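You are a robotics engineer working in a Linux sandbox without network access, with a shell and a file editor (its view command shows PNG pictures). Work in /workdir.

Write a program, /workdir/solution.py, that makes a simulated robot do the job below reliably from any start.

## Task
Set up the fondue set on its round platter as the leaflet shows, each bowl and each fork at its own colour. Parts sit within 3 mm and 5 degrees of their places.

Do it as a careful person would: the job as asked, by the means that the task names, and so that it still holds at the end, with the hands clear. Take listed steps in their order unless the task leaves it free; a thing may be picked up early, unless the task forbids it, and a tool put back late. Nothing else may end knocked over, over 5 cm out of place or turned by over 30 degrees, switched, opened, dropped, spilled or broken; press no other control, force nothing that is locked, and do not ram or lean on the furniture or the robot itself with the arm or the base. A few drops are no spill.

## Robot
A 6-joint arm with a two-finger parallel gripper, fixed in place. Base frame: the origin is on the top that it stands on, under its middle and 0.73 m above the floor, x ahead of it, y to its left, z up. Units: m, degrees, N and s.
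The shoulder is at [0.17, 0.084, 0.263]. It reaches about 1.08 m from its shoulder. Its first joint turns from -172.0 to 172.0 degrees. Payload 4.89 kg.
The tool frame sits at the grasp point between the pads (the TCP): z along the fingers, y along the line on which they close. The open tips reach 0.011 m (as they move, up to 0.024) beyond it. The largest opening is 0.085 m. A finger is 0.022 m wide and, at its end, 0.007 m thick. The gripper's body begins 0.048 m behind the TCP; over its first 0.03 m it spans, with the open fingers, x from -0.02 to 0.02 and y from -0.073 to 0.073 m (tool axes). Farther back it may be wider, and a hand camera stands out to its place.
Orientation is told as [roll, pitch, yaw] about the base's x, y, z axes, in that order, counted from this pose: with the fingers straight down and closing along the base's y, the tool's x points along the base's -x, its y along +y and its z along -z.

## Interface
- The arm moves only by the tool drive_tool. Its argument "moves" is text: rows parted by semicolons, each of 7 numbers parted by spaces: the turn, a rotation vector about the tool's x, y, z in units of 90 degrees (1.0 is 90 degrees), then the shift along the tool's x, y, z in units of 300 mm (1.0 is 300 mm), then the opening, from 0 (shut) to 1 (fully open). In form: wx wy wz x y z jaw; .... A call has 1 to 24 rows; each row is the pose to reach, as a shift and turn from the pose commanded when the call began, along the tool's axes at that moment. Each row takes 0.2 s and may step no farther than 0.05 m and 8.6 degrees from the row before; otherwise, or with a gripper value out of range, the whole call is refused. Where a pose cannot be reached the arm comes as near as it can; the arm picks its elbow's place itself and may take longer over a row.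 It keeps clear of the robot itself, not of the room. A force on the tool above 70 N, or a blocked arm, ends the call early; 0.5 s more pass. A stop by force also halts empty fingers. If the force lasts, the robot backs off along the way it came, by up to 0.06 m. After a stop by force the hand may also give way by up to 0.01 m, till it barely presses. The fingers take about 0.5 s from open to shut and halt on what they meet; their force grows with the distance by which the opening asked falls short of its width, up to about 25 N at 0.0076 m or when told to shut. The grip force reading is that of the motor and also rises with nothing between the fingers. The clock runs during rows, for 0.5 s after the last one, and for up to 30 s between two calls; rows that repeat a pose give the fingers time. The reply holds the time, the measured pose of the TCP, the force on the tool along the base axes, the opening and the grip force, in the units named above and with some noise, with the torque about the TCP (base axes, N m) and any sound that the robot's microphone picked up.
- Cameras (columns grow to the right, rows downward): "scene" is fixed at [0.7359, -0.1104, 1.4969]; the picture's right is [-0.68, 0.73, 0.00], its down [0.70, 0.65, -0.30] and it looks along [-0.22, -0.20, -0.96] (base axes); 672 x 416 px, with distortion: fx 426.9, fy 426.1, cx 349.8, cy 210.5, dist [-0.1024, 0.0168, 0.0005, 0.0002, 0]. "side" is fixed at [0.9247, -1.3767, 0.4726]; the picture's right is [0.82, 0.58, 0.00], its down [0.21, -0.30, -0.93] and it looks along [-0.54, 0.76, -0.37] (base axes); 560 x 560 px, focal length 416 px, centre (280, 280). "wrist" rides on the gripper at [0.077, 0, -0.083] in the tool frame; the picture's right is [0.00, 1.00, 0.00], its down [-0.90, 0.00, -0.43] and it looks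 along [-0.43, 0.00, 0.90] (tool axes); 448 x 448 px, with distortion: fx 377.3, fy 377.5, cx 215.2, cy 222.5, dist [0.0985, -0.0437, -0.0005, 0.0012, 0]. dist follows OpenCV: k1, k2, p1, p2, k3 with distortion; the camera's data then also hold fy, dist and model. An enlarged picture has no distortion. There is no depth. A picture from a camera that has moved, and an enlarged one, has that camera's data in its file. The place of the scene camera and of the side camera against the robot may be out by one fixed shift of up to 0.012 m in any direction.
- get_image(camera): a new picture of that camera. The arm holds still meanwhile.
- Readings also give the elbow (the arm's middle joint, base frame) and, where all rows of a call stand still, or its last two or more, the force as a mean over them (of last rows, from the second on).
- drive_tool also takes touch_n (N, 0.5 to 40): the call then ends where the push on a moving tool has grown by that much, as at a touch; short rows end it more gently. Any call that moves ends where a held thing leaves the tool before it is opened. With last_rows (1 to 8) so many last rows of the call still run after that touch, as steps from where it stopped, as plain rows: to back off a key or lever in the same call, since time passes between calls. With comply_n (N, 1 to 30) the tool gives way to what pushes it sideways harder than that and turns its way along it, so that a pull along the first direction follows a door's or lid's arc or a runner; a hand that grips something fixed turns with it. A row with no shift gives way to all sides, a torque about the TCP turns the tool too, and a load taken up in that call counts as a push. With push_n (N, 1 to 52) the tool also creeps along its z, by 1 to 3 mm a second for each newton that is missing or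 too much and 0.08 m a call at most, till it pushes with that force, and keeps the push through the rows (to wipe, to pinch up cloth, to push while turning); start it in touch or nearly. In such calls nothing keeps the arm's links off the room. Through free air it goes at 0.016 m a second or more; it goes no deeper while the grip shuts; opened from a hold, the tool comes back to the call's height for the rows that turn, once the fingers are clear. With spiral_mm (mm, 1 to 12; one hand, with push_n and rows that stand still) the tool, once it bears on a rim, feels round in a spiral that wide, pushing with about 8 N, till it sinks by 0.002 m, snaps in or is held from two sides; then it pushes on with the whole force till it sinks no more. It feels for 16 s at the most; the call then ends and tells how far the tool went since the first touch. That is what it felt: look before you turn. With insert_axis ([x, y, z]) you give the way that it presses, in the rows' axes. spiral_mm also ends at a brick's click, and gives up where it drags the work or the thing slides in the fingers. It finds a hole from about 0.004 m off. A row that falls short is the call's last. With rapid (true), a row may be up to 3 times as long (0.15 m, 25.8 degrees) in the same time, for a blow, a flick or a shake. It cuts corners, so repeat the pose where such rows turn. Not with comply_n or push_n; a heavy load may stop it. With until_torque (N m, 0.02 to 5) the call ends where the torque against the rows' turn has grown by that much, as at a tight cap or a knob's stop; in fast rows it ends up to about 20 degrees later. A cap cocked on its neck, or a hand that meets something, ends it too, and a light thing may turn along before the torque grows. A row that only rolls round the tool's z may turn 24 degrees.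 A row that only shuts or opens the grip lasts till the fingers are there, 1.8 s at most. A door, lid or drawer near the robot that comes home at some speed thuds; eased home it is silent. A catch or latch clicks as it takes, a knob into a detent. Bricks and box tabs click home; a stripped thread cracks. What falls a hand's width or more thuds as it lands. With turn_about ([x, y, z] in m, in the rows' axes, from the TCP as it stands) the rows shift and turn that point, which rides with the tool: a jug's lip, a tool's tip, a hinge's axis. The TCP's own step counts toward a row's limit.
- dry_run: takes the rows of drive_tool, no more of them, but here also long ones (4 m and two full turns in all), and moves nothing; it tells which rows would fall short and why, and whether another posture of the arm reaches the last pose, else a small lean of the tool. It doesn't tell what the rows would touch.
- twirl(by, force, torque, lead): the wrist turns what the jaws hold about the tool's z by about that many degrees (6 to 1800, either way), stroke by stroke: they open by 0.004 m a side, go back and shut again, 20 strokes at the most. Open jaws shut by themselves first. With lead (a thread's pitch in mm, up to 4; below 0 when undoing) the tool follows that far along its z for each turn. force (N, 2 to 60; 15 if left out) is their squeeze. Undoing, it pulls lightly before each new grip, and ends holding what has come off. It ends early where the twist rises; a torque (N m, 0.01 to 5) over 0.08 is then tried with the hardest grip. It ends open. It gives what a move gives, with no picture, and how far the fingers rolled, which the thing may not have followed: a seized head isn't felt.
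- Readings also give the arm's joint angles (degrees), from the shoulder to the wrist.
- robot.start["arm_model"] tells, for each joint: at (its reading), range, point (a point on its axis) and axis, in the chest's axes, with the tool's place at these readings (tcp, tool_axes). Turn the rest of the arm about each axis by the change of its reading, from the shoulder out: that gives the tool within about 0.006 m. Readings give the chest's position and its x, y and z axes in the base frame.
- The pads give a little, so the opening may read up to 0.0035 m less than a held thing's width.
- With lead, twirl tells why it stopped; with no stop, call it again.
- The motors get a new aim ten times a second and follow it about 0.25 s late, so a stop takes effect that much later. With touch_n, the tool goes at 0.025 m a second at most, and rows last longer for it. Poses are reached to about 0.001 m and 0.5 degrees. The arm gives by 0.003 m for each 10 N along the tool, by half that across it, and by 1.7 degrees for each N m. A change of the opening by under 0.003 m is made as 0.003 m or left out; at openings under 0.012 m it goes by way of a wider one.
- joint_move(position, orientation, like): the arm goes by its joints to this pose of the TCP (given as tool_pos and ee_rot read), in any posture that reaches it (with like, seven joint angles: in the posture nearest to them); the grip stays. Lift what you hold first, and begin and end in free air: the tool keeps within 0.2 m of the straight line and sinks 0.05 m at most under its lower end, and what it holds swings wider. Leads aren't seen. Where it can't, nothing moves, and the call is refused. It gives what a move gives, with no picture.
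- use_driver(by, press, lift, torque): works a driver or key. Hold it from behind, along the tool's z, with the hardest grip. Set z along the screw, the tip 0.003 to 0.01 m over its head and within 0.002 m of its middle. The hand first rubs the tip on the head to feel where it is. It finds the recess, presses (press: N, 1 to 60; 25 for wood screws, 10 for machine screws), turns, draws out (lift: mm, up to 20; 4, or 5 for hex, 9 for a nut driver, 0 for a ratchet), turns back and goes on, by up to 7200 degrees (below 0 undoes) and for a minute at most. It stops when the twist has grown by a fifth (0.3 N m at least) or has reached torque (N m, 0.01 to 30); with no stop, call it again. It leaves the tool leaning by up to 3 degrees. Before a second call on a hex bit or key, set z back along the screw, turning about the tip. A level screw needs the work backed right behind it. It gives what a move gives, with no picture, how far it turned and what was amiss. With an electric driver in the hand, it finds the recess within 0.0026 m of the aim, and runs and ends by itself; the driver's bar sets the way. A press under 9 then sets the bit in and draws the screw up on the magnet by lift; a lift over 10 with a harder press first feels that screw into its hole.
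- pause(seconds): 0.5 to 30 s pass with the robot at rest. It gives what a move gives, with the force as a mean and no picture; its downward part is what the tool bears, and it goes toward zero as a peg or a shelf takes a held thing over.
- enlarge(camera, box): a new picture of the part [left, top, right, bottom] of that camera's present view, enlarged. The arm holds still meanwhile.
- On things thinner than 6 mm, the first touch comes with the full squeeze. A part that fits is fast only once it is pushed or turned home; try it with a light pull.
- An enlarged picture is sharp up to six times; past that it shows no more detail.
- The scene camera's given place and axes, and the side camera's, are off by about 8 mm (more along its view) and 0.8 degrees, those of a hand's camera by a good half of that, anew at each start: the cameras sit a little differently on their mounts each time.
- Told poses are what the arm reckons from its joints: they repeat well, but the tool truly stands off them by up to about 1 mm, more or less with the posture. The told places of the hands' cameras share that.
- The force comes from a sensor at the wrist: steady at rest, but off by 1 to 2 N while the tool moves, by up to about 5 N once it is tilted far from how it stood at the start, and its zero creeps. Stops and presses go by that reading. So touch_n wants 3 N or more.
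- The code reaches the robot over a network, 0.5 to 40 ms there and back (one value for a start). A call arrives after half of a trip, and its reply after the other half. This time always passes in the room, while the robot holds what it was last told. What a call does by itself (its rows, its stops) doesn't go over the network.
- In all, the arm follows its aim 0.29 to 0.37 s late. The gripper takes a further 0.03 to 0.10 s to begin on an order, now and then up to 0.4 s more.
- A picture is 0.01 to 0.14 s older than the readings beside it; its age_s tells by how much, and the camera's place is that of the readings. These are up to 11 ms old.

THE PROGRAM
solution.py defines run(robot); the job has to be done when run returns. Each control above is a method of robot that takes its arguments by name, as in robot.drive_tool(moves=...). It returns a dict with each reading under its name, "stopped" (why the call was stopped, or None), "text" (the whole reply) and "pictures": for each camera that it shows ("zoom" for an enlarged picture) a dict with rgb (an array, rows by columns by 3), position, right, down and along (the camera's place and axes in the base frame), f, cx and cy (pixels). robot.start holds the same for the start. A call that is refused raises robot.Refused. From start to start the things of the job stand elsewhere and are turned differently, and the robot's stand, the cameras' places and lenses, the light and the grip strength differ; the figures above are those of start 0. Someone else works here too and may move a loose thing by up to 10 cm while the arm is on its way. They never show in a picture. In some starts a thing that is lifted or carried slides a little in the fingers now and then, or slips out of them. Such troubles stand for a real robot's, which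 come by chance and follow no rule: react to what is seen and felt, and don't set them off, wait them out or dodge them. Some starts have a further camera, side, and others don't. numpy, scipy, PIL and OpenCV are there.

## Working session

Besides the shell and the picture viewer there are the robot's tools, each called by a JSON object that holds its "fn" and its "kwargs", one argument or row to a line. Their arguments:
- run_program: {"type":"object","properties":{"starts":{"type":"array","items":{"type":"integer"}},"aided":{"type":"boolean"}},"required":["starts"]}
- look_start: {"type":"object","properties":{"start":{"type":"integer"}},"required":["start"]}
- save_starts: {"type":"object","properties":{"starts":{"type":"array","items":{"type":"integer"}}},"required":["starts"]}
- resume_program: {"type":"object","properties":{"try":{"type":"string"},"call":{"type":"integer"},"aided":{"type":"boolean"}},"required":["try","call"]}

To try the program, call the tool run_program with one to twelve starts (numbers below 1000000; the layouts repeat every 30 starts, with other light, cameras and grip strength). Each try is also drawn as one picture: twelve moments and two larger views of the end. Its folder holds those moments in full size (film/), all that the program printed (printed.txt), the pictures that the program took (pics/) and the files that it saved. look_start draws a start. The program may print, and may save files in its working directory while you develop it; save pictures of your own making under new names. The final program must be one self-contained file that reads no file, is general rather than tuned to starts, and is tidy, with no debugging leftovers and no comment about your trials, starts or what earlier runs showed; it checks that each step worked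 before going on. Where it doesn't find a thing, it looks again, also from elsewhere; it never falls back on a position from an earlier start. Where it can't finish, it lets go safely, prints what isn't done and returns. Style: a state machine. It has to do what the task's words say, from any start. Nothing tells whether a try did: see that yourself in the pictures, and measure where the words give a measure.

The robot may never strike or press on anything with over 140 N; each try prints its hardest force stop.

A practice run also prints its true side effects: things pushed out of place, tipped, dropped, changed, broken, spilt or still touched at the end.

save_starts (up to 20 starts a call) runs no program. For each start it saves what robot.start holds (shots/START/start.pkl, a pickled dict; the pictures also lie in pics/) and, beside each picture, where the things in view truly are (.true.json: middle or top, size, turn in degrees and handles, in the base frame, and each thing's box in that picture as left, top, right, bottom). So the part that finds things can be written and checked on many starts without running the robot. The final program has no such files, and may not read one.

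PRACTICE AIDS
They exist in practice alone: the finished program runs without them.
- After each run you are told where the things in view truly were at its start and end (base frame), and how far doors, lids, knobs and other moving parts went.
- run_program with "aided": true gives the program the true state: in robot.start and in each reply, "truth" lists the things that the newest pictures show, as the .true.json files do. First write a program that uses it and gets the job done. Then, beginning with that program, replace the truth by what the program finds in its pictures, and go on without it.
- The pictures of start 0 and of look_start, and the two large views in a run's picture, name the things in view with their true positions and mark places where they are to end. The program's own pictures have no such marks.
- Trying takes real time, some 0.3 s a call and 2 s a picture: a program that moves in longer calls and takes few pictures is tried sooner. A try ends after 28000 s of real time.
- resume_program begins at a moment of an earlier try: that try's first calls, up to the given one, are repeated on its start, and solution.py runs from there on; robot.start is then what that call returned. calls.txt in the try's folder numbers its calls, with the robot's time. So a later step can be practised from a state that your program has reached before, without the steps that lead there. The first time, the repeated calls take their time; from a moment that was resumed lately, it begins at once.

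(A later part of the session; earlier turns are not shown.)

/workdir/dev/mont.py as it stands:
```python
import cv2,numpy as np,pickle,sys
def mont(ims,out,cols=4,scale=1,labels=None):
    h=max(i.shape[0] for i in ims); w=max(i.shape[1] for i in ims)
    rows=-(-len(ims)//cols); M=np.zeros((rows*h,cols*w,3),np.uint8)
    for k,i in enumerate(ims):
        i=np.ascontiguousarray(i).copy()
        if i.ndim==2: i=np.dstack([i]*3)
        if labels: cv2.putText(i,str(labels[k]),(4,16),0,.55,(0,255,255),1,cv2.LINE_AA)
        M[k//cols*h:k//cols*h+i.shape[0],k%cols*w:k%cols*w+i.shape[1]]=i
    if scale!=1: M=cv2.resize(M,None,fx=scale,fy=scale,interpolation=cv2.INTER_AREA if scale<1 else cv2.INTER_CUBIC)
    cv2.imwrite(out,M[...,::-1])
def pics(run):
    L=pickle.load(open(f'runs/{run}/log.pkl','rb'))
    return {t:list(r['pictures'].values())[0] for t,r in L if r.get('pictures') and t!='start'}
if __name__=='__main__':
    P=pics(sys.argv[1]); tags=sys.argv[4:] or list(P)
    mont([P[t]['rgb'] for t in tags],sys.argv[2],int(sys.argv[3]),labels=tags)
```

```bash
cd /workdir && cat src/f_vision.py; cat tmp/d174.py
```

```text
# ------------------------------------------------------------------ pictures and fitting shapes to them

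# Ranges of hue (degrees), saturation and brightness.
COLOURS = dict(red=(-22, 11, 0.4, 1, 0.04, 2), yellow=(39, 68, 0.48, 1, 0.04, 2), green=(80, 170, 0.22, 1, 0.04, 2),
               blue=(195, 245, 0.28, 1, 0.04, 2), purple=(252, 320, 0.25, 1, 0.04, 2), white=(0, 360, 0, 0.22, 0.18, 2),
               brass=(33, 62, 0.3, 1, 0.04, 2), iron=(0, 360, 0, 0.25, 0, 0.55), steel=(0, 360, 0, 0.27, 0, 2),
               wood=(5, 28, 0.3, 1, 0.04, 2), paper=(0, 360, 0, 0.17, 0.4, 2), table=(20, 52, 0.17, 0.55, 0.22, 2))
EDGE_CONTRAST = 5.0


def told_pose(picture):
    u, _, v = np.linalg.svd(np.array([picture["right"], picture["down"], picture["along"]]).T)
    return frame(picture["position"], u @ v)


def edge_tensor(rgb):
    """Products of the colour gradients; in deep shade, where the grain is strong, they are taken more coarsely."""
    tones = 16 * np.sqrt(rgb.astype(np.float32) + 4)
    fine, coarse = (cv2.GaussianBlur(tones, (0, 0), size) for size in (0.7, 1.6))
    brightest = cv2.blur(cv2.dilate(coarse.max(2), np.ones((9, 9))), (9, 9))
    shade = np.clip((135 - brightest) / 35, 0, 1)[..., None]
    gx, gy = (((1 - shade) * cv2.Scharr(fine, -1, *order) + 3 * shade * cv2.Scharr(coarse, -1, *order)) / 32
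              for order in ((1, 0), (0, 1)))
    return np.dstack([(gx * gx).sum(2), (gx * gy).sum(2), (gy * gy).sum(2)])


class Camera:
    """The wrist camera: its told place on the tool, that place's error, and the gains that undo its colour cast."""

    def __init__(self, mount):
        self.mount, self.error, self.balance = mount, np.zeros(6), np.ones(3)

    def viewpoint(self, target, distance, yaw, pitch, above=0.0):
        """The tool pose from which the target is in the middle of the picture, or so many focal lengths above."""
        pose = hand_pose((0, 0, 0), yaw, pitch)
        return shifted(pose, target - apply(pose @ self.mount, distance * unit([0, -above, 1])))


class View:
    """One undistorted picture of the wrist camera, with the fingers masked out."""

    def __init__(self, picture, gap, camera):
        self.camera, self.told = camera, told_pose(picture)
        self.tool = self.told @ inverse(camera.mount)
        f, cx, cy = picture["f"], picture["cx"] - 0.5, picture["cy"] - 0.5
        self.matrix = np.array([[f, 0, cx], [0, picture.get("fy", f), cy], [0, 0, 1]])
        self.rgb = np.ascontiguousarray(picture["rgb"])
        self.free = np.full(self.rgb.shape[:2], 255, np.uint8)
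        if "dist" in picture:
            maps = cv2.initUndistortRectifyMap(self.matrix, np.array(picture["dist"], float), None, self.matrix,
                                               self.rgb.shape[1::-1], cv2.CV_32FC1)
            self.rgb = cv2.remap(self.rgb, *maps, cv2.INTER_CUBIC, borderMode=cv2.BORDER_REPLICATE)
            self.free = cv2.remap(self.free, *maps, cv2.INTER_NEAREST)
        for low, high in zip(*(corners[:3] for corners in hand_boxes(gap))):
            for side in (1, -1):
                corners = np.array(list(itertools.product(*zip(low, high)))) * [1, side, 1]
                corners[:, 1] = side * np.maximum(side * corners[:, 1], gap / 2)
                pixels = self.project(apply(self.tool, corners))
                cv2.fillConvexPoly(self.free, cv2.convexHull(pixels.clip(-9000, 9000).astype(np.int32)), 0)
        self.free = cv2.erode(self.free, np.ones((5, 5), np.uint8), borderValue=0)
        self.tensor = edge_tensor(self.rgb)
        self.maps = {}

    @property
    def pose(self):
        return self.told @ nudged(self.camera.error)

    def project(self, points):
        rays = apply(inverse(self.pose), points) @ self.matrix.T
        return rays[..., :2] / np.maximum(rays[..., 2:], 1e-3)

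    def scale(self, point):
        """Pixels to the metre at a point."""
        return self.matrix[0, 0] / norm(point - self.pose[:3, 3])

    @staticmethod
    def sample(image, pixels):
        flat = np.ascontiguousarray(pixels.reshape(len(pixels), -1, 2), np.float32)
        return cv2.remap(image, flat, None, cv2.INTER_LINEAR).reshape(pixels.shape[:-1] + image.shape[2:])

    def sight(self, points, others=()):
        """The points' pixels, and which of them neither the fingers nor other things hide."""
        pixels, eye = self.project(points), self.pose[:3, 3]
        seen = self.sample(self.free, pixels) == 255
        middle = points.mean(0)
        size = norm(points - middle, axis=1).max()
        for kind, place in others:
            if seen.any() and line_distance(place[None, :3, 3], eye, middle)[0] < size + EXTENT[kind]:
                back = inverse(place)
                seen &= ~hidden(SOLIDS[kind], apply(back, eye), apply(back, points))
        return pixels, seen

    def edges(self, shape, pose, others=()):
        """The shape's edge points that are in sight, with their pixels and normals, and their share."""
        eye = self.pose[:3, 3]
        points, directions, shown = shape.edges(apply(inverse(pose), eye))
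        points, directions = apply(pose, points[shown]), directions[shown] @ pose[:3, :3].T
        pixels, seen = self.sight(points, others)
        run = self.project(points + 1e-4 * directions / norm(directions, axis=1)[:, None]) - pixels
        normals = run[:, ::-1] * [1, -1] / (norm(run, axis=1)[:, None] + 1e-12)
        return points[seen], pixels[seen], normals[seen], seen.mean()

    def across(self, pixels, normals, offsets):
        """Steepness across each edge at the offsets, and how clearly an edge runs that way there."""
        xx, xy, yy = np.moveaxis(self.sample(self.tensor, pixels[:, None] + offsets[:, None] * normals[:, None]), 2, 0)
        nx, ny = normals[:, :1], normals[:, 1:]
        power, total = np.maximum(xx * nx * nx + 2 * xy * nx * ny + yy * ny * ny, 0), xx + yy + 1e-6
        return np.sqrt(power), (power / total) ** 6 * total / (total + EDGE_CONTRAST ** 2)

    def colour(self, name):
        if name not in self.maps:
            balanced = (cv2.blur(self.rgb, (3, 3)) * self.camera.balance / 255).astype(np.float32)
            hue, saturation, value = cv2.split(cv2.cvtColor(balanced, cv2.COLOR_RGB2HSV))
            start, end, least, most, darkest, brightest = COLOURS[name]
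            inside = ((hue - start) % 360 <= end - start) & (least <= saturation) & (saturation <= most)
            inside &= (darkest <= value) & (value <= brightest)
            is_plain = (self.free > 0) & (inside | (value > 0.06))
            self.maps[name] = np.where(is_plain, 255 * inside, 90).astype(np.uint8)
        return self.maps[name]

    def edge_map(self, sector, slack):
        """How clearly an edge faces one of twelve ways, within so many pixels of each pixel."""
        if (sector, slack) not in self.maps:
            xx, xy, yy = np.moveaxis(self.tensor, 2, 0)
            nx, ny, _ = polar(1, 15 * sector)
            total = xx + yy + 1e-6
            facing = (xx * nx * nx + 2 * xy * nx * ny + yy * ny * ny) / total
            clear = facing ** 8 * total / (total + 2 * EDGE_CONTRAST ** 2)
            near = cv2.dilate(clear.astype(np.float32), np.ones((2 * slack + 1,) * 2))
            near = 0.7 * cv2.blur(near, (2 * slack + 1,) * 2) + 0.3 * near
            self.maps[sector, slack] = np.where(self.free, 255 * near, 80).astype(np.uint8)
        return self.maps[sector, slack]


def hidden(solids, eye, points):
    """Which points one of the cylinders hides from the eye."""
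    blocked = np.zeros(len(points), bool)
    for start, end, radius in solids:
        length, axis = norm(end - start), unit(end - start)
        rays, offset = points - eye, eye - start
        rise = rays @ axis + 1e-12
        ends = np.sort([-(offset @ axis) / rise, (length - offset @ axis) / rise], 0).clip(0, 0.99)
        flat, base = rays - np.outer(rise, axis), offset - (offset @ axis) * axis
        share = np.clip(-(flat @ base) / ((flat * flat).sum(1) + 1e-12), *ends)
        blocked |= (ends[1] > ends[0]) & (norm(base + share[:, None] * flat, axis=1) < radius + 0.001)
    return blocked


def match(shape, pose, views, others=()):
    """How well the edges in sight are borne out (0 to 1), and how much of the shape is in sight."""
    clear, share = [np.zeros(0)], 0.0
    for view in views:
        _, pixels, normals, seen = view.edges(shape, pose, others)
        share = max(share, seen)
        if len(pixels):
            slack = max(0.6, 0.0004 * view.scale(pose[:3, 3]))
            clear.append(view.across(pixels, normals, np.array([-slack, 0, slack]))[1].max(1))
    clear = np.concatenate(clear)
    return clear.sum() / (len(clear) + 3), share


def edge_gaps(view, shape, pose, reach, others):
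    """Edge points, how far the picture's edges lie from them, their weights and their sensitivity."""
    points, pixels, normals, _ = view.edges(shape, pose, others)
    if not len(points):
        return np.zeros((0, 3)), np.zeros(0), np.zeros(0), np.zeros((0, 3))
    scale = view.scale(points.mean(0))
    width = max(reach * scale, 0.9)
    step = max(0.5, width / 6)
    offsets = step * np.arange(-np.ceil(2.2 * width / step), np.ceil(2.2 * width / step) + 1)
    steep, clear = view.across(pixels, normals, offsets)
    window = np.exp(-0.5 * (offsets / width) ** 2)
    if reach > 0.001:
        pull = clear ** 2 * window
        gaps, weights = pull @ offsets / (pull.sum(1) + 1e-6), pull.max(1)
    else:
        peaks = (steep[:, 1:-1] >= steep[:, :-2]) & (steep[:, 1:-1] > steep[:, 2:])
        merit = peaks * (clear * np.sqrt(steep) * window)[:, 1:-1]
        row, best = np.arange(len(points)), merit.argmax(1) + 1
        before, at, after = steep[row, best - 1], steep[row, best], steep[row, best + 1]
        summit = 0.5 * (before - after) / np.minimum(before - 2 * at + after, -1e-6)
        gaps = offsets[best] + step * np.clip(summit, -1, 1)
        weights = (merit.max(1) > 0) * clear[row, best] / (1 + (gaps / width) ** 2) ** 2
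    local = apply(inverse(view.pose), points)
    slope = np.c_[normals, -(normals * local[:, :2]).sum(1) / local[:, 2]] * (view.matrix[0, 0] / local[:, 2:])
    return points, gaps, weights / (0.5 + 0.0008 * scale) ** 2, slope @ view.pose[:3, :3].T


def nudged(change):
    return frame(change[:3], rotation(np.degrees(change[3:])))


def fit(shape, pose, views, spread, reach=0.004, others=(), about=None, camera=None):
    """Moves the shape onto the pictures' edges.

    spread tells how far it may be off: three shifts and three turns, in the frame about.
    With a camera, the camera's place on its mount is fitted too.
    """
    about = frame(pose[:3, 3]) if about is None else about
    pivot = about[:3, 3]
    basis = np.kron(np.eye(2), about[:3, :3]) * np.r_[spread[:3], np.radians(spread[3:])]
    mount = np.r_[[0.006] * 3, np.radians([0.6] * 3)] * (camera is not None)
    start, amount = shifted(pose, -pivot), np.zeros(12)
    if camera:
        amount[6:] = camera.error / mount
    stages = [r for r in (0.012, 0.008, 0.005, 0.0035, 0.0025, 0.0017, 0.0012) if r <= reach]
    for stage in sorted(stages * 2, reverse=True) + [0.001, 0.0007, 0.0005, 0.0005]:
        normal, side = np.eye(12), -amount
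        for view in views:
            points, gaps, weights, slope = edge_gaps(view, shape, pose, stage, others)
            eye, arms = view.pose, points - pivot - basis[:3] @ amount[:6]
            rows = np.c_[np.c_[slope, np.cross(arms, slope)] @ basis,
                         -np.c_[slope @ eye[:3, :3], np.cross(points - eye[:3, 3], slope) @ eye[:3, :3]] * mount]
            normal += rows.T @ (rows * weights[:, None])
            side = side + rows.T @ (gaps * weights) * (1.6 if stage > 0.001 else 1.0)
        amount += np.linalg.solve(normal, side)
        pose = shifted(nudged(basis @ amount[:6]) @ start, pivot)
        if camera:
            camera.error = mount * amount[6:]
    return pose


def colour_share(shape, own_colour, pose, views, others=()):
    """How many of the shape's patches in sight have their colour (0 to 1)."""
    shares = [0.5]
    for view in views:
        for colour, points in shape.patches:
            pixels, seen = view.sight(apply(pose, points), others)
            shares += list(view.sample(view.colour(colour or own_colour), pixels)[seen] / 255)
    return np.mean(shares)


def sweep(shape, own_colour, guesses, views, span, step):
    """Slides each guessed pose over a square of the table; returns the best places, best first."""
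    count = 2 * int(span / step) + 1
    grid = np.array([[step, 0, -step * (count // 2)], [0, step, -step * (count // 2)], [0, 0, 0]])
    found = []
    for guess, view in itertools.product(guesses, views):
        eye = view.pose
        points, directions, shown = shape.edges(apply(inverse(guess), eye[:3, 3]))
        chosen = np.flatnonzero(shown)[::int(shown.sum() / 60) + 1]
        points, directions = apply(guess, points[chosen]), directions[chosen] @ guess[:3, :3].T
        run = view.project(points + 1e-4 * directions) - view.project(points)
        sectors = np.round(np.degrees(np.arctan2(-run[:, 0], run[:, 1])) / 15).astype(int) % 12
        slack = int(np.clip(0.8 * step * view.scale(guess[:3, 3]), 1, 6))
        edges = [(view.edge_map(sector, slack), point) for sector, point in zip(sectors, points)]
        colours = [(view.colour(colour or own_colour), point) for colour, points in shape.patches
                   for point in apply(guess, points)]
        lens, score = view.matrix @ eye[:3, :3].T, 1.0
        for layers, floor in ((edges, 0.0), (colours, 0.3)):
            total = np.zeros((count, count), np.float32)
            for image, point in layers:
                total += cv2.warpPerspective(image, lens @ (grid + np.outer(point - eye[:3, 3], UP)), (count, count),
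                                             borderValue=50, flags=cv2.INTER_NEAREST | cv2.WARP_INVERSE_MAP)
            score = score * (floor + (1 - floor) * total / (255 * len(layers) + 1))
        for _ in range(4):
            row, column = np.unravel_index(score.argmax(), score.shape)
            found.append((score[row, column], shifted(guess, grid @ [column, row, 1])))
            cv2.circle(score, (int(column), int(row)), 5, 0, -1)
    return [pose for _, pose in sorted(found, key=lambda entry: -entry[0])]
exec(open('dev/data.py').read())
run='040_start174'
st=[s for s in pickle.load(open(f'runs/{run}/states.pkl','rb')) if s[1]=='CHOOSE'][0]
S,cam,N,d=scene_at(run,st[0],'CHOOSE')
for t in S.things: print(t.name,(t.position*1000).round(),'%.0f t%.0f'%(yaw_of(t.pose),tilt_of(t.pose)))
V=[mkview(r,cam) for t,r in pics(run,0,999) if 'PLATTER' in t or 'CALIB' in t]
print(len(V)); p=N['white bowl']; sp=S.free_spots(p,V); print(len(sp))
for s in sp[:25]: print((s[:3,3]*1000).round(),choose_grip(S.space(p),p,s,d['aim'])[0])
ims=[]
for v in V:
    im=v.rgb.copy(); im[v.colour('table')<128]//=3; ims.append(im)
cv2.imwrite('tmp/a.png',np.vstack([np.hstack(ims[:3]),np.hstack(ims[3:6])])[...,::-1])
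space=S.space(p)
for distance, bearing in itertools.product((0.2, 0.23, 0.26, 0.3), range(0, 360, 6)):
    spot = S.platter.position + polar(distance, bearing)
    if abs(apply(inverse(S.rack.pose), spot)[1]) < TRAY[3] + EXTENT[p.kind] or (load_distance(SOLIDS[p.kind], space.points - spot) - space.radii).min() < 0.022: continue
    around = np.vstack([circle(EXTENT[p.kind], 24, spot), spot])
    print(distance,bearing,(spot*1000).round(),[round(view.sample(view.colour("table"), pixels).mean() / 255,2) for view in V for pixels, seen in [view.sight(around)] if seen.all()])
for v in V:
    pix,seen=v.sight(circle(.02,20,S.platter.position+polar(.21,-10)))
    if seen.all():
        b=(v.sample(v.rgb,pix)*cam.balance/255).astype(np.float32); print(cv2.cvtColor(b[None],cv2.COLOR_RGB2HSV)[0].mean(0))
print(cam.balance)
```

```bash
cd /workdir && sed -n 1,360p src/h_task.py
```

```text
# ------------------------------------------------------------------ moving among the things and looking at them

class Worker:
    """The arm and its camera, with what they know of the table and of the part in the hand."""

    def __init__(self, robot):
        self.robot, self.arm, self.scene = robot, Arm(robot), Scene()
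        self.camera = Camera(inverse(self.arm.pose) @ told_pose(robot.start["pictures"]["wrist"]))
        self.part = None
        self.in_hand = None
        self.held_gap = 0.0

    def picture(self):
        view = View(self.robot.get_image(camera="wrist")["pictures"]["wrist"], self.arm.gap, self.camera)
        self.arm.correct_aim()
        if self.in_hand is not None:
            self.part.pose = view.tool @ self.in_hand
        return view

    def close_up(self, view, point):
        middle = np.clip(view.project(point), 40, np.array(view.rgb.shape[1::-1]) - 40).astype(int)
        box = [int(value) for value in (*(middle - 40), *(middle + 40))]
        return View(self.robot.enlarge(camera="wrist", box=box)["pictures"]["zoom"], self.arm.gap, self.camera)

    @property
    def load(self):
        return None if self.in_hand is None else (self.part.kind, self.in_hand)

    def space(self):
        return self.scene.space(self.part) if self.load else self.scene.space()

    def way_to(self, pose):
        return find_way(self.space(), self.arm.aim, pose, self.arm.gap, self.load)

    def travel(self, pose):
        way = self.way_to(pose)
        if way is None:
            raise Setback("there is no free way")
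        self.arm.move(*way)

    def way_to_viewpoint(self, target, distance, yaw, pitch):
        """The way to a new place as near the wished viewpoint as there is room, or None.

        With a part in the hand, the pitch is kept and the camera looks over the part.
        """
        def cost(change):
            return abs(change[0]) / 40 + abs(change[1]) / 20 + abs(change[2] - 1) / 0.15

        arm, space = self.arm, self.space()
        leans, above = ([0], 0.3) if self.load else (range(-45, 31, 15), 0.0)
        changes = sorted(itertools.product(range(-180, 180, 20), leans, (1, 0.85, 1.15, 0.7, 1.4)), key=cost)
        poses = (self.camera.viewpoint(target, distance * factor, yaw + turn, pitch + lean, above)
                 for turn, lean, factor in changes)
        poses = (pose for pose in poses
                 if norm((pose - arm.aim)[:3, 3]) > 0.03 and space.room([pose], arm.gap, self.load) > 0.016)
        return next(filter(None, map(self.way_to, itertools.islice(poses, 4))), None)

    def look(self, target, distance, yaws, pitch=25):
        """Pictures of the target, one for each yaw that there is room for."""
        views = []
        for yaw in yaws:
            if way := self.way_to_viewpoint(target, distance, yaw, pitch):
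                self.arm.move(*way)
                views.append(self.picture())
        if not views:
            raise Setback("there is no place to look from")
        return views

    def look_from_two_sides(self, thing, distance):
        if thing.kind == "fork":
            return self.look(thing.top, 0.2, azimuth(thing.position) + np.array([90, -90]), 0)
        return self.look(thing.middle, distance, azimuth(thing.position) + np.array([-45, 20]), 10)

    def confirm(self, thing, views):
        if not self.scene.follow(thing, views):
            thing.in_doubt = True
            raise Setback(f"the {thing.name} is not where it was seen")

    def watch(self, part, views):
        """Takes one more picture of the part; the pictures since it last moved place a large part together."""
        before = part.middle
        views = [*views, self.picture()]
        self.confirm(part, views[-1:])
        if part.kind not in LARGE or norm(part.middle - before) > 0.006:
            return views[-1:]
        self.confirm(part, views)
        return views

    def shut_fingers(self):
        self.arm.set_opening(0)
        self.held_gap = self.arm.gap
        if abs(self.held_gap - GRIPS[self.part.kind][0]) > 0.0045:
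            raise Setback(f"the fingers did not shut on the {self.part.name} as they should")

    def is_holding(self):
        return self.in_hand is not None and abs(self.arm.gap - self.held_gap) < 0.004

    def measure_hold(self, view):
        if self.part.kind == "fork":
            return self.scene.fork_in_hand(self.part, view, self.close_up(view, apply(self.part.pose, 0.012 * UP)))
        return self.scene.in_hand(self.part, view)

    def check_hold(self, needed=0.25):
        """Measures how the part sits in the fingers now; returns the picture taken for it."""
        part = self.part
        if not self.is_holding():
            raise Setback(f"the {part.name} has left the fingers")
        view = self.picture()
        pose, rating = self.measure_hold(view)
        if rating < max(needed, 0.45):
            part.pose = self.scene.search_hand(part, view)
            other, other_rating = self.measure_hold(view)
            pose, rating = (other, other_rating) if other_rating > rating + 0.08 else (pose, rating)
        if rating < needed:
            raise Setback(f"the {part.name} does not show in the fingers as expected")
        part.pose, self.in_hand = pose, inverse(view.tool) @ pose
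        return [view]

    def rise(self, height):
        pose = shifted(self.arm.aim, height * UP)
        if posture(pose) is not None:
            self.arm.move(pose, step=height / 3)

    def withdraw(self):
        """Draws the hand back from whatever it is at."""
        self.rise(0.012)
        space = self.scene.space(self.part)
        ends = [backed_off(self.arm.aim, 0.06), shifted(self.arm.aim, 0.06 * UP), self.arm.aim]
        self.arm.move(max(ends, key=lambda pose: min(space.room([pose], self.arm.gap), 0.01)), step=0.02)


# ------------------------------------------------------------------ the job

# The shoulder swings through the place of the forks. Their rack has to be drawn at least so far ahead
# for the arm to work at the platter, to reach out to the large parts, and to stretch out fully.
RACK_STOPS = (0.295, 0.38, 0.41)
HOOK_LEAN = 65.0
# A fork set down in the middle of its tube falls aslant. Set flat against the wall, it stays upright.
AT_WALL = frame((0, 0.0036, 0))
MOST_TRIES, MOST_STRAIGHTENINGS, MOST_SETBACKS = 7, 4, 40

State = enum.Enum("State", "FIND_RACK FIND_PLATTER CALIBRATE SURVEY CHOOSE PULL_RACK APPROACH GRASP LIFT CARRY "
                           "LOWER INSERT RELEASE CHECK TURN_POT STRAIGHTEN RECOVER RETURN_RACK FINISH DONE")


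class Job(Worker):
    """The state machine: each state is the method of its name and returns the next state."""

    def __init__(self, robot):
        super().__init__(robot)
        self.rack_views, self.platter_views, self.part_views = [], [], []
        self.grip = self.turn = self.spot = self.origin = None
        self.rack_goal, self.pulled = RACK_STOPS[0], 0.0
        self.setbacks = self.setbacks_in_hold = self.straightenings = 0
        self.inspected = self.given_up = False

    def run(self):
        state = State.FIND_RACK
        while state is not State.DONE:
            state = self.step(state)

    def step(self, state):
        try:
            return getattr(self, state.name.lower())()
        except (Setback, self.robot.Refused, np.linalg.LinAlgError, cv2.error) as setback:
            print(f"{state.name}: {setback}")
            self.setbacks += 1
            self.given_up |= self.setbacks > MOST_SETBACKS
            return State.RECOVER if self.setbacks <= MOST_SETBACKS + 4 else State.FINISH

    def give_up(self, reason):
        print(f"Giving up: {reason}")
        self.given_up, self.setbacks = True, max(self.setbacks, MOST_SETBACKS)
        return State.RETURN_RACK

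    @property
    def tray(self):
        return apply(self.scene.rack.pose, (0.13, 0, 0))

    @property
    def goal(self):
        return self.scene.goal(self.part) if self.spot is None else self.spot

    @property
    def set_pose(self):
        return self.goal @ spun(self.turn)

    def setting_pose(self):
        """The tool pose that puts the part, as last seen in the fingers, on its goal."""
        return self.set_pose @ inverse(self.part.pose) @ self.arm.aim

    def errors(self, part):
        """How far the part, or a fork's cap, is from its place: sideways, in height, in lean and in turn."""
        goal, point = self.scene.goal(part), top_of if part.kind == "fork" else middle_of
        offset = point(part.kind, part.pose) - point(part.kind, goal)
        turn = wrap(yaw_of(part.pose) - yaw_of(goal), SYMMETRY[part.kind]) if part.kind in ("stand", "pot") else 0.0
        return np.array([norm(offset[:2]), abs(offset[2]), tilt_of(part.pose), abs(turn)])

    def sits_well(self, part, leeway):
        """Whether the part is in its place; leeway goes from 0 (strict) to 1 (only just)."""
        if part.kind == "fork":
            strict, loose = [0.0042, 0.005, 2.5, 1], [0.011, 0.005, 4.5, 1]
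        else:
            strict, loose = [0.002, 0.003, 3.0, 1.2], [0.003, 0.0035, 4.5, 3.0]
        return (self.errors(part) < np.add(strict, np.clip(leeway, 0, 1) * np.subtract(loose, strict))).all()

    # -------------------------------------------------------------- getting to know the table

    def find_rack(self):
        """Looks over the table, from one place after another, till the forks' rack shows."""
        scene = self.scene
        self.arm.shift(max(0.35 - self.arm.aim[2, 3], 0) * UP, step=0.04)
        for target in np.array([(0.36, -0.12, 0), (0.36, 0.15, 0), (0.55, -0.1, 0), (0.42, -0.25, 0), (0.2, 0.35, 0)]):
            views = self.look(target, 0.6, [0])
            if scene.search(scene.rack, views, target, 0.3, LIKELY):
                scene.search_rack(views)
                views += self.look(self.tray, 0.48, [-40, 10])
                if scene.follow(scene.rack, views[1:], (0.012,)) or scene.follow(scene.rack, views[-1:], (0.012,)):
                    self.rack_views = views
                    return State.FIND_PLATTER
        scene.rack.pose = None
        return self.give_up("the forks' rack was not found")

    def find_platter(self):
        """Looks around the rack till the platter shows."""
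        for bearing, yaw in ((-95, -70), (-95, -20), (-60, -40), (95, 60), (0, 0), (-115, -70)):
            target = self.tray + polar(0.33, bearing)
            self.platter_views = self.look(target, 0.6, [yaw], 5)
            if self.scene.search(self.scene.platter, self.platter_views, target, 0.3):
                return State.CALIBRATE
        return self.give_up("the platter was not found")

    def calibrate(self):
        """Learns the camera's errors from several pictures of the platter, and finds the leaflet."""
        scene, views = self.scene, self.platter_views
        for distance, yaw, pitch in ((0.45, -90, 0), (0.35, -150, -10), (0.33, -30, 25), (0.3, 10, 45), (0.5, 180, -5)):
            views += self.look(scene.platter.position + 0.05 * UP, distance, [yaw], pitch)
        scene.calibrate(self.camera, views)
        if min(scene.rate(scene.platter, scene.platter.pose, [view])[0] for view in views[1:]) < SURE:
            self.camera.error, scene.platter.pose = np.zeros(6), None
            raise Setback("the pictures of the platter do not agree")
        for bearing in (180, -130, 130):
            if scene.search_leaflet(views):
                break
            views += self.look(scene.platter.position + polar(0.15, bearing), 0.55, [bearing], 0)
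        for view in self.rack_views:
            view.maps.clear()
        scene.follow(scene.rack, self.rack_views, (0.012,))
        scene.search_rack(self.rack_views)
        self.search_parts(self.rack_views[1:], self.tray, 0.25)
        return State.SURVEY

    def search_parts(self, views, centre, span):
        """Looks in the pictures for everything that is in doubt, the plainly coloured things first."""
        scene = self.scene
        for thing in sorted(scene.things, key=lambda thing: thing.name in ("burner", "white bowl")):
            if not thing.in_doubt:
                continue
            if thing.pose is None:
                scene.search(thing, views, centre, span)
            elif scene.is_in_sight(thing, views) and scene.follow(thing, views, (0.005, 0.012)):
                self.review(thing)
            elif thing.looks and norm((thing.position - centre)[:2]) < span + 0.1 * thing.looks:
                if scene.search(thing, views, centre, span):
                    self.review(thing)

    def review(self, thing):
        """Asks for a second look, from elsewhere, at a part that was set and seems to have left its place."""
        is_amiss = thing.is_set and not (self.bears_a_part(thing) or self.sits_well(thing, 1))
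        thing.objections = thing.objections + 1 if is_amiss else 0
        if thing.objections == 1:
            thing.in_doubt, thing.looks = True, 1

    def bears_a_part(self, thing):
        above = dict(burner="top", top="stand", stand="pot", pot="ring").get(thing.kind)
        return thing not in self.scene.parts or any(part.placed for part in self.scene.of_kind(above))

    def survey(self):
        """Looks for the first thing in doubt: where it was, then farther around, then all over the table."""
        scene = self.scene
        thing = next((thing for thing in scene.things if thing.in_doubt), None)
        if thing is None:
            return State.CHOOSE
        middle = scene.platter.position
        beyond = azimuth(middle - self.tray)
        places = [(place, 0.5, 0.27) for place in (
            middle + polar(0.35, beyond + 10), self.tray, middle + polar(0.35, beyond + 45),
            middle + polar(0.35, beyond - 25), middle, middle + polar(0.25, beyond + 100), self.tray,
            middle + polar(0.45, beyond + 10))]
        if thing.pose is not None:
            last = self.tray if thing is scene.rack else thing.position * [1, 1, 0]
            size = 0.45 if thing.kind in ("platter", "rack", "pot", "fork") else 0.33
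            places = [(last + thing.middle[2] * UP, size, 0.13), (last, 0.45, 0.2)] + places
        if thing.placed and thing.looks >= 2:
            thing.in_doubt = False
            return State.SURVEY
        if thing.looks >= len(places):
            return self.give_up(f"the {thing.name} was not found")
        target, distance, span = places[thing.looks]
        yaw = azimuth(target) + (-10, 50, -70)[thing.looks % 3]
        for other in scene.things:
            other.looks += other is thing or other.pose is None
        self.search_parts(self.look(target, distance, [yaw - 30, yaw + 30], 15), target, span)
        return State.SURVEY

    def doubt(self, point, distance):
        for thing in self.scene.known():
            is_held = thing is self.part and self.in_hand is not None
            if norm((thing.position - point)[:2]) < distance and not is_held and not (
                    thing.kind == "fork" and thing is not self.part and not thing.placed) and not (
                    thing.placed and self.bears_a_part(thing)):
                thing.in_doubt = True

    # -------------------------------------------------------------- deciding what comes next

    def choose(self):
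        """Picks the next part of the leaflet's present step, or first makes room for it."""
        scene = self.scene
        self.part = self.spot = self.grip = None
        due = next((left for step in scene.steps if (left := [part for part in step if not part.placed])), None)
        if due is None:
            if self.inspected:
                return State.RETURN_RACK
            self.inspected = True
            self.doubt(scene.platter.position, 0.15)
            return State.SURVEY
        if max(part.tries for part in due) >= MOST_TRIES:
            return self.give_up(f"the {due[0].kind} could not be set in its place")
        if due[0].kind in (*LARGE, "fork"):
            self.rack_goal = max(self.rack_goal, RACK_STOPS[1])
        if self.pull_needed() > 0.008:
            if not self.strays():
                return State.PULL_RACK
            if self.pick(self.strays(), to_park=True):
                return State.APPROACH
        elif self.pick(due) or self.pick(self.neighbours(due), to_park=True):
            return State.APPROACH
        elif self.pick_leaning_fork(due):
            return State.STRAIGHTEN
        elif self.rack_goal < RACK_STOPS[-1]:
            self.rack_goal = RACK_STOPS[RACK_STOPS.index(self.rack_goal) + 1]
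            return State.CHOOSE
        self.part = due[0]
        self.part.tries += 1
        raise Setback(f"there is no room to take hold of the {self.part.name} or what is in its way")

    def pick(self, parts, to_park=False):
        """Settles on the part that is best to take hold of, and on a spot if it is only to be put aside."""
        scene, best = self.scene, -np.inf
        for part in parts:
            for spot in scene.free_spots(part, self.platter_views)[:25] if to_park else [None]:
                goal = scene.goal(part) if spot is None else spot
                score, grip = choose_grip(scene.space(part), part, goal, self.arm.aim)
                if score - part.tries > best:
                    best, self.part, self.spot = score - part.tries, part, spot
                if grip is not None:
                    break
        if self.part is not None and not to_park:
```

```bash
cd /workdir && sed -n 360,700p src/h_task.py
```

```text
        if self.part is not None and not to_park:
            self.part.tries += 1
        return self.part is not None

    def pick_leaning_fork(self, parts):
        """Settles on a fork that leaves no room for a finger beside it, and on a grip across the rack."""
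        scene = self.scene
        leaning = [(part, slot) for part in parts for slot in scene.slots()
                   if part.kind == "fork" and tilt_of(part.pose) > 1 and norm(part.position - slot[:3, 3]) < 0.01]
        if not leaning:
            return False
        self.part, self.spot = max(leaning, key=lambda entry: tilt_of(entry[0].pose) - entry[0].tries)
        self.part.tries += 1
        self.turn = yaw_of(self.part.pose) - yaw_of(self.spot)
        grips = (spun(yaw - self.turn) @ next(grips_for("fork"))[0] for yaw in (90, -90))
        self.grip = max(grips, key=lambda grip: scene.space(self.part).arm_room(self.part.pose @ grip))
        return True

    def pull_needed(self):
        return self.rack_goal - self.scene.rack.position[0]

    def neighbours(self, parts):
        return [other for other in self.scene.parts if not other.placed and other.kind != "fork" and any(
            other is not part and norm((other.position - part.position)[:2]) < EXTENT[part.kind] + 0.05
            for part in parts)]

    def strays(self):
        """The parts that the tray would shove along rather than carry."""
        back, found = inverse(self.scene.rack.pose), []
        for part in self.scene.known(self.scene.platter, *self.scene.borne_by(self.scene.rack), self.scene.rack):
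            x, y, _ = apply(back, part.position)
            radius = SOLIDS[part.kind][0][2]
            if not part.placed and 0 < x < TRAY[1] + self.pull_needed() + radius + 0.01 and abs(y) < TRAY[3] + radius:
                found.append(part)
        return found

    # -------------------------------------------------------------- making room for the shoulder

    def at_rack(self, ahead, height):
        return self.scene.rack.pose @ hand_pose((ahead, 0, height), 0, HOOK_LEAN)

    def pull_rack(self):
        """Hooks the finger tips over the rack, between the forks, and draws it ahead with its tray."""
        arm, rack = self.arm, self.scene.rack
        self.travel(self.at_rack(0.10, 0.14))
        arm.set_opening(0.052)
        self.confirm(rack, [self.picture()])
        arm.move(self.at_rack(0.05, 0.094), rest=0)
        if arm.feel(self.at_rack(-0.014, 0.094), 6, 0.005):
            raise Setback("the fingers met something above the rack")
        if not arm.feel(self.at_rack(-0.014, 0.07)) or abs(arm.aim[2, 3] - 0.081) > 0.006:
            raise Setback("the fingers did not come down on the rack")
        distance, ahead = self.pull_needed() + 0.003, rack.pose[:3, 0]
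        arm.shift((distance + 0.008) * ahead, step=0.004)
        self.pulled += distance
        self.scene.put(rack, shifted(rack.pose, distance * ahead))
        arm.shift(0.012 * UP, step=0.01)
        arm.shift(0.09 * ahead + 0.02 * UP)
        self.doubt(self.tray, 0.22)
        return State.SURVEY

    def return_rack(self):
        """Pushes the rack and its tray back to where they stood."""
        arm, rack = self.arm, self.scene.rack
        self.part = self.grip = None
        if self.pulled < 0.015:
            return State.FINISH
        views = self.look(self.tray, 0.4, [0])
        if not (self.scene.follow(rack, views) or self.scene.search(rack, views, rack.position, 0.15, LIKELY)):
            raise Setback("the rack does not show")
        before, back = rack.position.copy(), -rack.pose[:3, 0]
        self.travel(self.at_rack(0.09, 0.10))
        arm.set_opening(0.07)
        arm.move(self.at_rack(0.055, 0.05), step=0.02, rest=0)
        arm.feel(self.at_rack(0.02, 0.05))
        start = arm.aim[:3, 3]
        arm.feel(shifted(arm.aim, (self.pulled + 0.002) * back), 20, 0.005)
        self.scene.put(rack, shifted(rack.pose, arm.aim[:3, 3] - start))
        arm.shift(-0.05 * back + 0.03 * UP)
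        self.scene.follow(rack, self.look(self.tray, 0.4, [0]), (0.012,))
        self.pulled -= (rack.position - before) @ back
        if self.pulled > 0.03:
            raise Setback("the rack did not go all the way back")
        return State.FINISH

    # -------------------------------------------------------------- setting one part

    def approach(self):
        """Brings the open fingers over the part, following it if it has moved."""
        part, scene = self.part, self.scene
        opening, views = GRIPS[part.kind][1], []
        if part.kind in LARGE:
            views = self.look_from_two_sides(part, 0.36)
            self.confirm(part, views)
        for _ in range(3):
            self.grip = choose_grip(scene.space(part), part, self.goal, self.arm.aim)[1]
            if self.grip is None:
                raise Setback(f"there is no room to take hold of the {part.name}")
            planned = part.pose @ self.grip
            self.travel(backed_off(planned, APPROACH))
            self.arm.set_opening(opening)
            views = self.part_views = self.watch(part, views)
            pose = part.pose @ self.grip
            if norm((pose - planned)[:3, 3]) < 0.008 and room_to_work(scene.space(part), pose, opening, 0.07) > -0.001:
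                return State.GRASP
        raise Setback(f"the {part.name} keeps showing somewhere else")

    def grasp(self):
        """Goes in by touch and shuts the fingers on the part."""
        part, arm = self.part, self.arm
        pose = part.pose @ self.grip
        arm.move(backed_off(pose, 0.04), step=0.02, rest=0)
        if arm.feel(pose, 5, 0.005):
            raise Setback(f"the fingers met something on their way to the {part.name}")
        view = self.picture() if part.kind == "fork" else self.watch(part, self.part_views)[-1]
        if norm((part.pose @ self.grip - pose)[:3, 3]) > 0.004:
            raise Setback(f"the {part.name} is not between the fingers")
        self.shut_fingers()
        self.origin, self.setbacks_in_hold = part.pose, 0
        self.in_hand, part.is_set, self.inspected = inverse(view.tool) @ part.pose, False, False
        return State.LIFT

    def lift(self):
        """Lifts the part clear and makes sure that it has come along."""
        self.arm.shift((0.075 if self.part.kind == "fork" else 0.045) * UP, step=0.015)
        self.check_hold()
        return State.CARRY

    def has_platter_stayed(self, views):
        """Follows the platter, unless the held part hides it."""
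        scene = self.scene
        return not scene.is_in_sight(scene.platter, views) or scene.follow(scene.platter, views, (0.0025, 0.008))

    def look_back_at_platter(self):
        """Finds the platter from a place where the held part does not hide it; tells whether it has stayed."""
        scene, before, across = self.scene, self.scene.platter.position, self.arm.aim[:3, 0]
        views = self.look(before + 0.05 * UP, 0.45, [azimuth(-across)], np.degrees(np.arcsin(across[2])))
        if not (scene.follow(scene.platter, views) or scene.search(scene.platter, views, before, 0.13, LIKELY)):
            raise Setback("the platter does not show")
        return norm(scene.platter.position - before) < 0.005

    def carry(self):
        """Brings the part over its goal and makes sure that the goal is still there."""
        part, scene, has_stayed = self.part, self.scene, False
        self.check_hold()
        for _ in range(4):
            self.turn = choose_release(scene.space(part), part.kind, self.in_hand, self.goal, self.arm.aim)[1]
            if self.turn is None and self.spot is None:
                self.spot = self.origin
                return State.CARRY
            self.turn = self.turn or 0
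            self.travel(shifted(self.setting_pose(), 0.08 * UP))
            views = self.check_hold()
            if self.spot is not None or (
                    (has_stayed or scene.is_in_sight(scene.platter, views)) and self.has_platter_stayed(views)):
                return State.INSERT if part.kind == "fork" else State.LOWER
            has_stayed = self.look_back_at_platter()
        raise Setback("the platter keeps showing somewhere else")

    def line_up(self, height):
        """Brings the held part to the height over its goal; tells whether the goal has stayed where it was."""
        for _ in range(4):
            self.arm.move(shifted(self.setting_pose(), height * UP), step=0.02)
            is_fork_at_tube = self.part.kind == "fork" and self.spot is None
            views = self.check_hold(SURE) if is_fork_at_tube else self.check_hold()
            if self.spot is None and not self.has_platter_stayed(views):
                return False
            if norm(shifted(self.setting_pose(), height * UP)[:3, 3] - self.arm.aim[:3, 3]) < 0.003:
                break
        return True

    def lower(self):
        """Sets the part down by touch, and tries again if it stops too high or aside."""
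        arm, part = self.arm, self.part
        for allowed in (0.003, 0.009, 0.009):
            if not self.line_up(0.016):
                arm.shift(0.06 * UP)
                return State.CARRY
            target = self.setting_pose()
            arm.move(shifted(target, 0.013 * UP), rest=1)
            touched = arm.feel(shifted(target, -0.012 * UP))
            views = self.check_hold()
            if self.spot is not None and touched:
                return State.RELEASE
            stayed = self.has_platter_stayed(views)
            sideways, high = self.errors(part)[:2]
            if touched and stayed and sideways < 0.004 and high < allowed:
                return State.RELEASE
            arm.shift(0.016 * UP, step=0.008)
            self.check_hold()
        raise Setback(f"the {part.name} does not go down into its place")

    def insert(self):
        """Feeds the fork into its tube, or back into its slot."""
        arm = self.arm
        for aside in (0, 0, 0.0015, -0.0015):
            if not self.line_up(0.067):
                arm.shift(0.04 * UP)
                return State.CARRY
            self.grip, self.straightenings = inverse(self.part.pose) @ arm.aim, 0
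            target = self.set_pose @ frame((0, aside, 0)) @ self.grip
            arm.move(shifted(target, 0.066 * UP), rest=1)
            arm.feel(shifted(target, 0.004 * UP))
            if arm.aim[2, 3] < target[2, 3] + 0.008 and self.stand_fork():
                return State.RELEASE
            arm.shift((target[2, 3] + 0.067 - arm.aim[2, 3]) * UP, step=0.01)
            self.check_hold()
        raise Setback(f"the {self.part.name} does not go into its tube")

    def stand_fork(self):
        """Brings the fork to the wall of its tube and lowers it; tells whether it met the floor."""
        arm = self.arm
        target = self.set_pose @ (AT_WALL if self.spot is None else frame()) @ self.grip
        arm.move(shifted(target, (arm.aim[2, 3] - target[2, 3]) * UP), step=0.002, turn=1)
        return arm.feel(shifted(arm.aim, -0.012 * UP), step=0.0015)

    def release(self):
        """Lets go and backs off."""
        if self.spot is None or self.part.kind == "fork":
            self.part.pose = self.set_pose
        self.arm.set_opening(GRIPS[self.part.kind][1])
        self.in_hand = None
        self.arm.move(backed_off(self.arm.aim, APPROACH), step=0.02)
        return State.CHECK

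    def is_plainly_well(self, views):
        part, scene = self.part, self.scene
        if part.kind in (*LARGE, "fork") or not scene.follow(part, views):
            return False
        return self.spot is not None or (scene.follow(scene.platter, views) and self.sits_well(part, 0))

    def check(self):
        """Looks at the part from where the hand is, and from two more places unless all is plainly well."""
        part, set_at = self.part, self.part.pose
        views = [] if part.kind in (*LARGE, "fork") else [self.picture()]
        if not self.is_plainly_well(views):
            part.pose = set_at
            views += self.look_from_two_sides(part, 0.3)
            if self.spot is None:
                self.confirm(self.scene.platter, views)
            self.confirm(part, views)
        if self.given_up:
            return State.RETURN_RACK
        if self.spot is not None:
            return State.CHOOSE
        if part.kind == "fork" and self.straightenings < MOST_STRAIGHTENINGS and not self.sits_well(part, 0):
            return State.STRAIGHTEN if self.errors(part)[0] < 0.02 else State.CHOOSE
        part.is_set, part.objections = self.sits_well(part, (part.tries - 1 - (part.kind == "fork")) / 3), 0
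        if part.kind == "pot" and not part.placed and (self.errors(part) < [0.002, 0.003, 3, 8]).all():
            return State.TURN_POT
        return State.CHOOSE

    def straighten(self):
        """Takes a fork that leans in its tube or slot by the cap and stands it up again."""
        arm, pose = self.arm, self.part.pose @ self.grip
        self.straightenings += 1
        self.travel(backed_off(pose, APPROACH))
        arm.set_opening(GRIPS["fork"][1])
        if arm.feel(pose, 5, 0.005):
            raise Setback(f"the fingers met something on their way to the {self.part.name}")
        self.shut_fingers()
        arm.shift(0.004 * UP, step=0.002)
        self.stand_fork()
        return State.RELEASE

    def turn_pot(self):
        """Shuts the fingers about the place where the handle should be, which turns the pot on its stand."""
        arm, opening = self.arm, 0.066
        self.part.tries += 1
        grip = hand_pose(apply(POT_HANDLE, 0.06 * UP) + 0.012 * UP, 180)
        self.travel(backed_off(self.goal @ grip, APPROACH))
        arm.set_opening(opening)
        self.confirm(self.scene.platter, [self.picture()])
        if arm.feel(self.goal @ grip, 5, 0.005):
            raise Setback("the fingers met something on their way to the pot's handle")
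        arm.set_opening(0.021)
        arm.set_opening(opening)
        arm.move(backed_off(arm.aim, APPROACH), step=0.02)
        self.part.pose = self.set_pose
        return State.CHECK

    # -------------------------------------------------------------- after a setback, and at the end

    def recover(self):
        """Gets the hand clear, then goes on with what it still holds or looks at the things again."""
        arm, part, scene = self.arm, self.part, self.scene
        arm.move()
        if self.is_holding():
            self.setbacks_in_hold += 1
            if self.setbacks_in_hold < 6 and self.setbacks < MOST_SETBACKS + 2:
                if self.setbacks_in_hold >= (3 if part.kind == "fork" else 2) or self.given_up:
                    self.spot = self.origin
                    part.failed_grips.append((self.origin @ self.grip)[:3, :3])
                self.rise(0.03)
                return State.CARRY
            arm.feel(shifted(arm.aim, -arm.aim[2, 3] * UP))
        if self.in_hand is not None:
            below = middle_of(part.kind, arm.pose @ self.in_hand) * [1, 1, 0]
            part.pose = spun(yaw_of(arm.pose @ self.in_hand), below + scene.level_under(below) * UP)
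            self.in_hand = None
        elif self.grip is not None:
            part.failed_grips.append((part.pose @ self.grip)[:3, :3])
        self.grip = None
        if part:
            part.in_doubt = True
            arm.set_opening(GRIPS[part.kind][1])
        self.withdraw()
        if scene.rack.pose is None or not self.rack_views:
            return State.FINISH if self.given_up else State.FIND_RACK
        if scene.platter.pose is None or len(self.platter_views) < 6:
            return State.FINISH if self.given_up else State.FIND_PLATTER
        self.doubt(arm.aim[:3, 3], 0.2)
        return State.RETURN_RACK if self.given_up else State.SURVEY

    def finish(self):
        """Lets go of what is still held, clears the hand and tells what is not done."""
        try:
            if self.in_hand is not None:
                self.arm.feel(shifted(self.arm.aim, -self.arm.aim[2, 3] * UP))
                self.arm.set_opening(GRIPS[self.part.kind][1])
            self.withdraw()
        except (Setback, self.robot.Refused) as setback:
            print(f"The hand could not be drawn back: {setback}")
        undone = [f"the {part.name} is not in its place" for part in self.scene.parts if not part.placed]
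        if self.pulled > 0.03:
            undone.append("the forks' rack is not back where it stood")
        print("Not done: " + "; ".join(undone) if undone else "The fondue set is set up.")
        return State.DONE


def run(robot):
    Job(robot).run()
```

```bash
cd /workdir && cat dev/data.py; ls runs | tr '\n' ' '; df -h . | tail -1
```

```text
import pickle,glob,sys,time
sys.path.insert(0,'dev')
for f in sorted(glob.glob('src/[a-g]_*.py')): exec(compile(open(f).read(),f,'exec'))
from mont import mont
np.set_printoptions(suppress=True,precision=2,linewidth=160)
NAMES={'burner':'spirit burner','top':'burner top','stand':'iron pot stand','pot':'fondue pot','ring':'splash ring','platter':'fondue platter'}
TH=dict(burner=.03,top=.023,bowl=.036,stand=.088,pot=.085,ring=.028,fork=.23,platter=.082)
RUNS=['014_start16']+[f'016_start{s}' for s in (31,32,35,38,39,44)]
def load(run): return [(t,r) for t,r in pickle.load(open(f'runs/{run}/log.pkl','rb')) if 'wrist' in r['pictures'] or ('zoom' in r['pictures'] and r['pictures']['zoom']['rgb'].shape[0]==448)]
def mkview(r,cam):
    p=list(r['pictures'].values())[0]
    if cam.mount is None: cam.mount=inverse(r['tool'])@told_pose(p)
    return View(p,r['gap'],cam)
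def truth(r,name):
    kind=name.split()[-1]; n=NAMES.get(kind) or name.replace(' bowl',' sauce bowl').replace(' fork',' fondue fork')
    for q in r['truth']:
        if q['name']==n: return spun(q['yaw'],q['centre'])@frame([-.048*(kind=="pot"),0,-TH[kind]/2]),q['tilt']
    return None,None
def draw(v,items,k=2,box=None):
    im=cv2.resize(v.rgb,None,fx=k,fy=k,interpolation=cv2.INTER_CUBIC)
    for shape,pose,*o in items:
        for u in (v.edges(shape,pose,*o)[1]+.5)*k-.5: cv2.circle(im,tuple(int(round(a*16)) for a in u),16,(0,255,255),-1,cv2.LINE_AA,4)
    return im
def loadcam(run):
    c=Camera(None); c.error=pickle.load(open('tmp/cams.pkl','rb'))[run]; return c
def scene_at(run,call,state=None):
    c=[s for s in pickle.load(open(f'runs/{run}/states.pkl','rb')) if s[0]<=call and state in(None,s[1])][-1]; d=pickle.loads(c[2])
    S=Scene(); S.leaflet=d['leaflet']; cam=Camera(None); cam.__dict__.update(d['camera'])
    for t,q in zip(S.things,d['things']): t.__dict__.update(q)
    return S,cam,{t.name:t for t in S.things},d
_L={}
def pics(run,a,b=None):
    if run not in _L: _L.clear(); _L[run]=pickle.load(open(f'runs/{run}/log.pkl','rb'))
    return [(t,r) for t,r in _L[run] if a<=int(t.split('_')[0])<=(b or a)]
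def views(run,cam,a,b=None): return [mkview(r,cam) for t,r in pics(run,a,b)]
002_start1 004_start5 005_start5 006_start5 007_start1 007_start5 007_start8 007_start9 008_start1 009_start1 010_start1 011_start1 012_start6 013_start16 014_start16 015_start16 016_start31 016_start32 016_start35 016_start38 016_start39 016_start44 017_start44 018_start60 018_start62 019_start60 019_start62 020_start60 020_start62 021_start60 021_start62 021_start63 021_start64 021_start66 021_start67 022_start60 022_start62 022_start63 022_start65 022_start68 022_start69 022_start70 022_start71 023_start72 023_start73 023_start74 023_start75 023_start76 023_start77 023_start78 023_start79 023_start80 023_start81 023_start82 023_start83 024_start104 024_start106 024_start107 024_start109 024_start61 024_start84 024_start85 024_start86 024_start87 024_start88 024_start89 024_start90 025_start100 025_start117 025_start137 025_start91 025_start92 025_start93 025_start94 025_start95 025_start96 025_start97 025_start98 025_start99 026_start92 027_start95 028_start92 029_start95 030_start95 031_start121 031_start122 031_start123 031_start124 031_start125 031_start126 031_start127 031_start128 031_start129 031_start130 031_start131 031_start132 032_start124 033_start133 033_start134 033_start135 033_start136 033_start138 033_start139 033_start140 033_start141 033_start142 033_start143 033_start144 033_start145 034_start127 035_start127 036_start146 036_start147 036_start148 036_start149 036_start150 036_start151 036_start152 036_start153 036_start154 036_start155 036_start156 036_start157 037_start155 038_start158 038_start159 038_start160 038_start161 038_start162 038_start163 038_start164 038_start165 038_start166 038_start167 038_start168 038_start169 039_start170 039_start171 039_start172 039_start173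 039_start174 039_start175 039_start176 039_start177 039_start178 039_start179 039_start180 039_start181 040_start174 /dev/vda        252G   22G   61G  26% /
```

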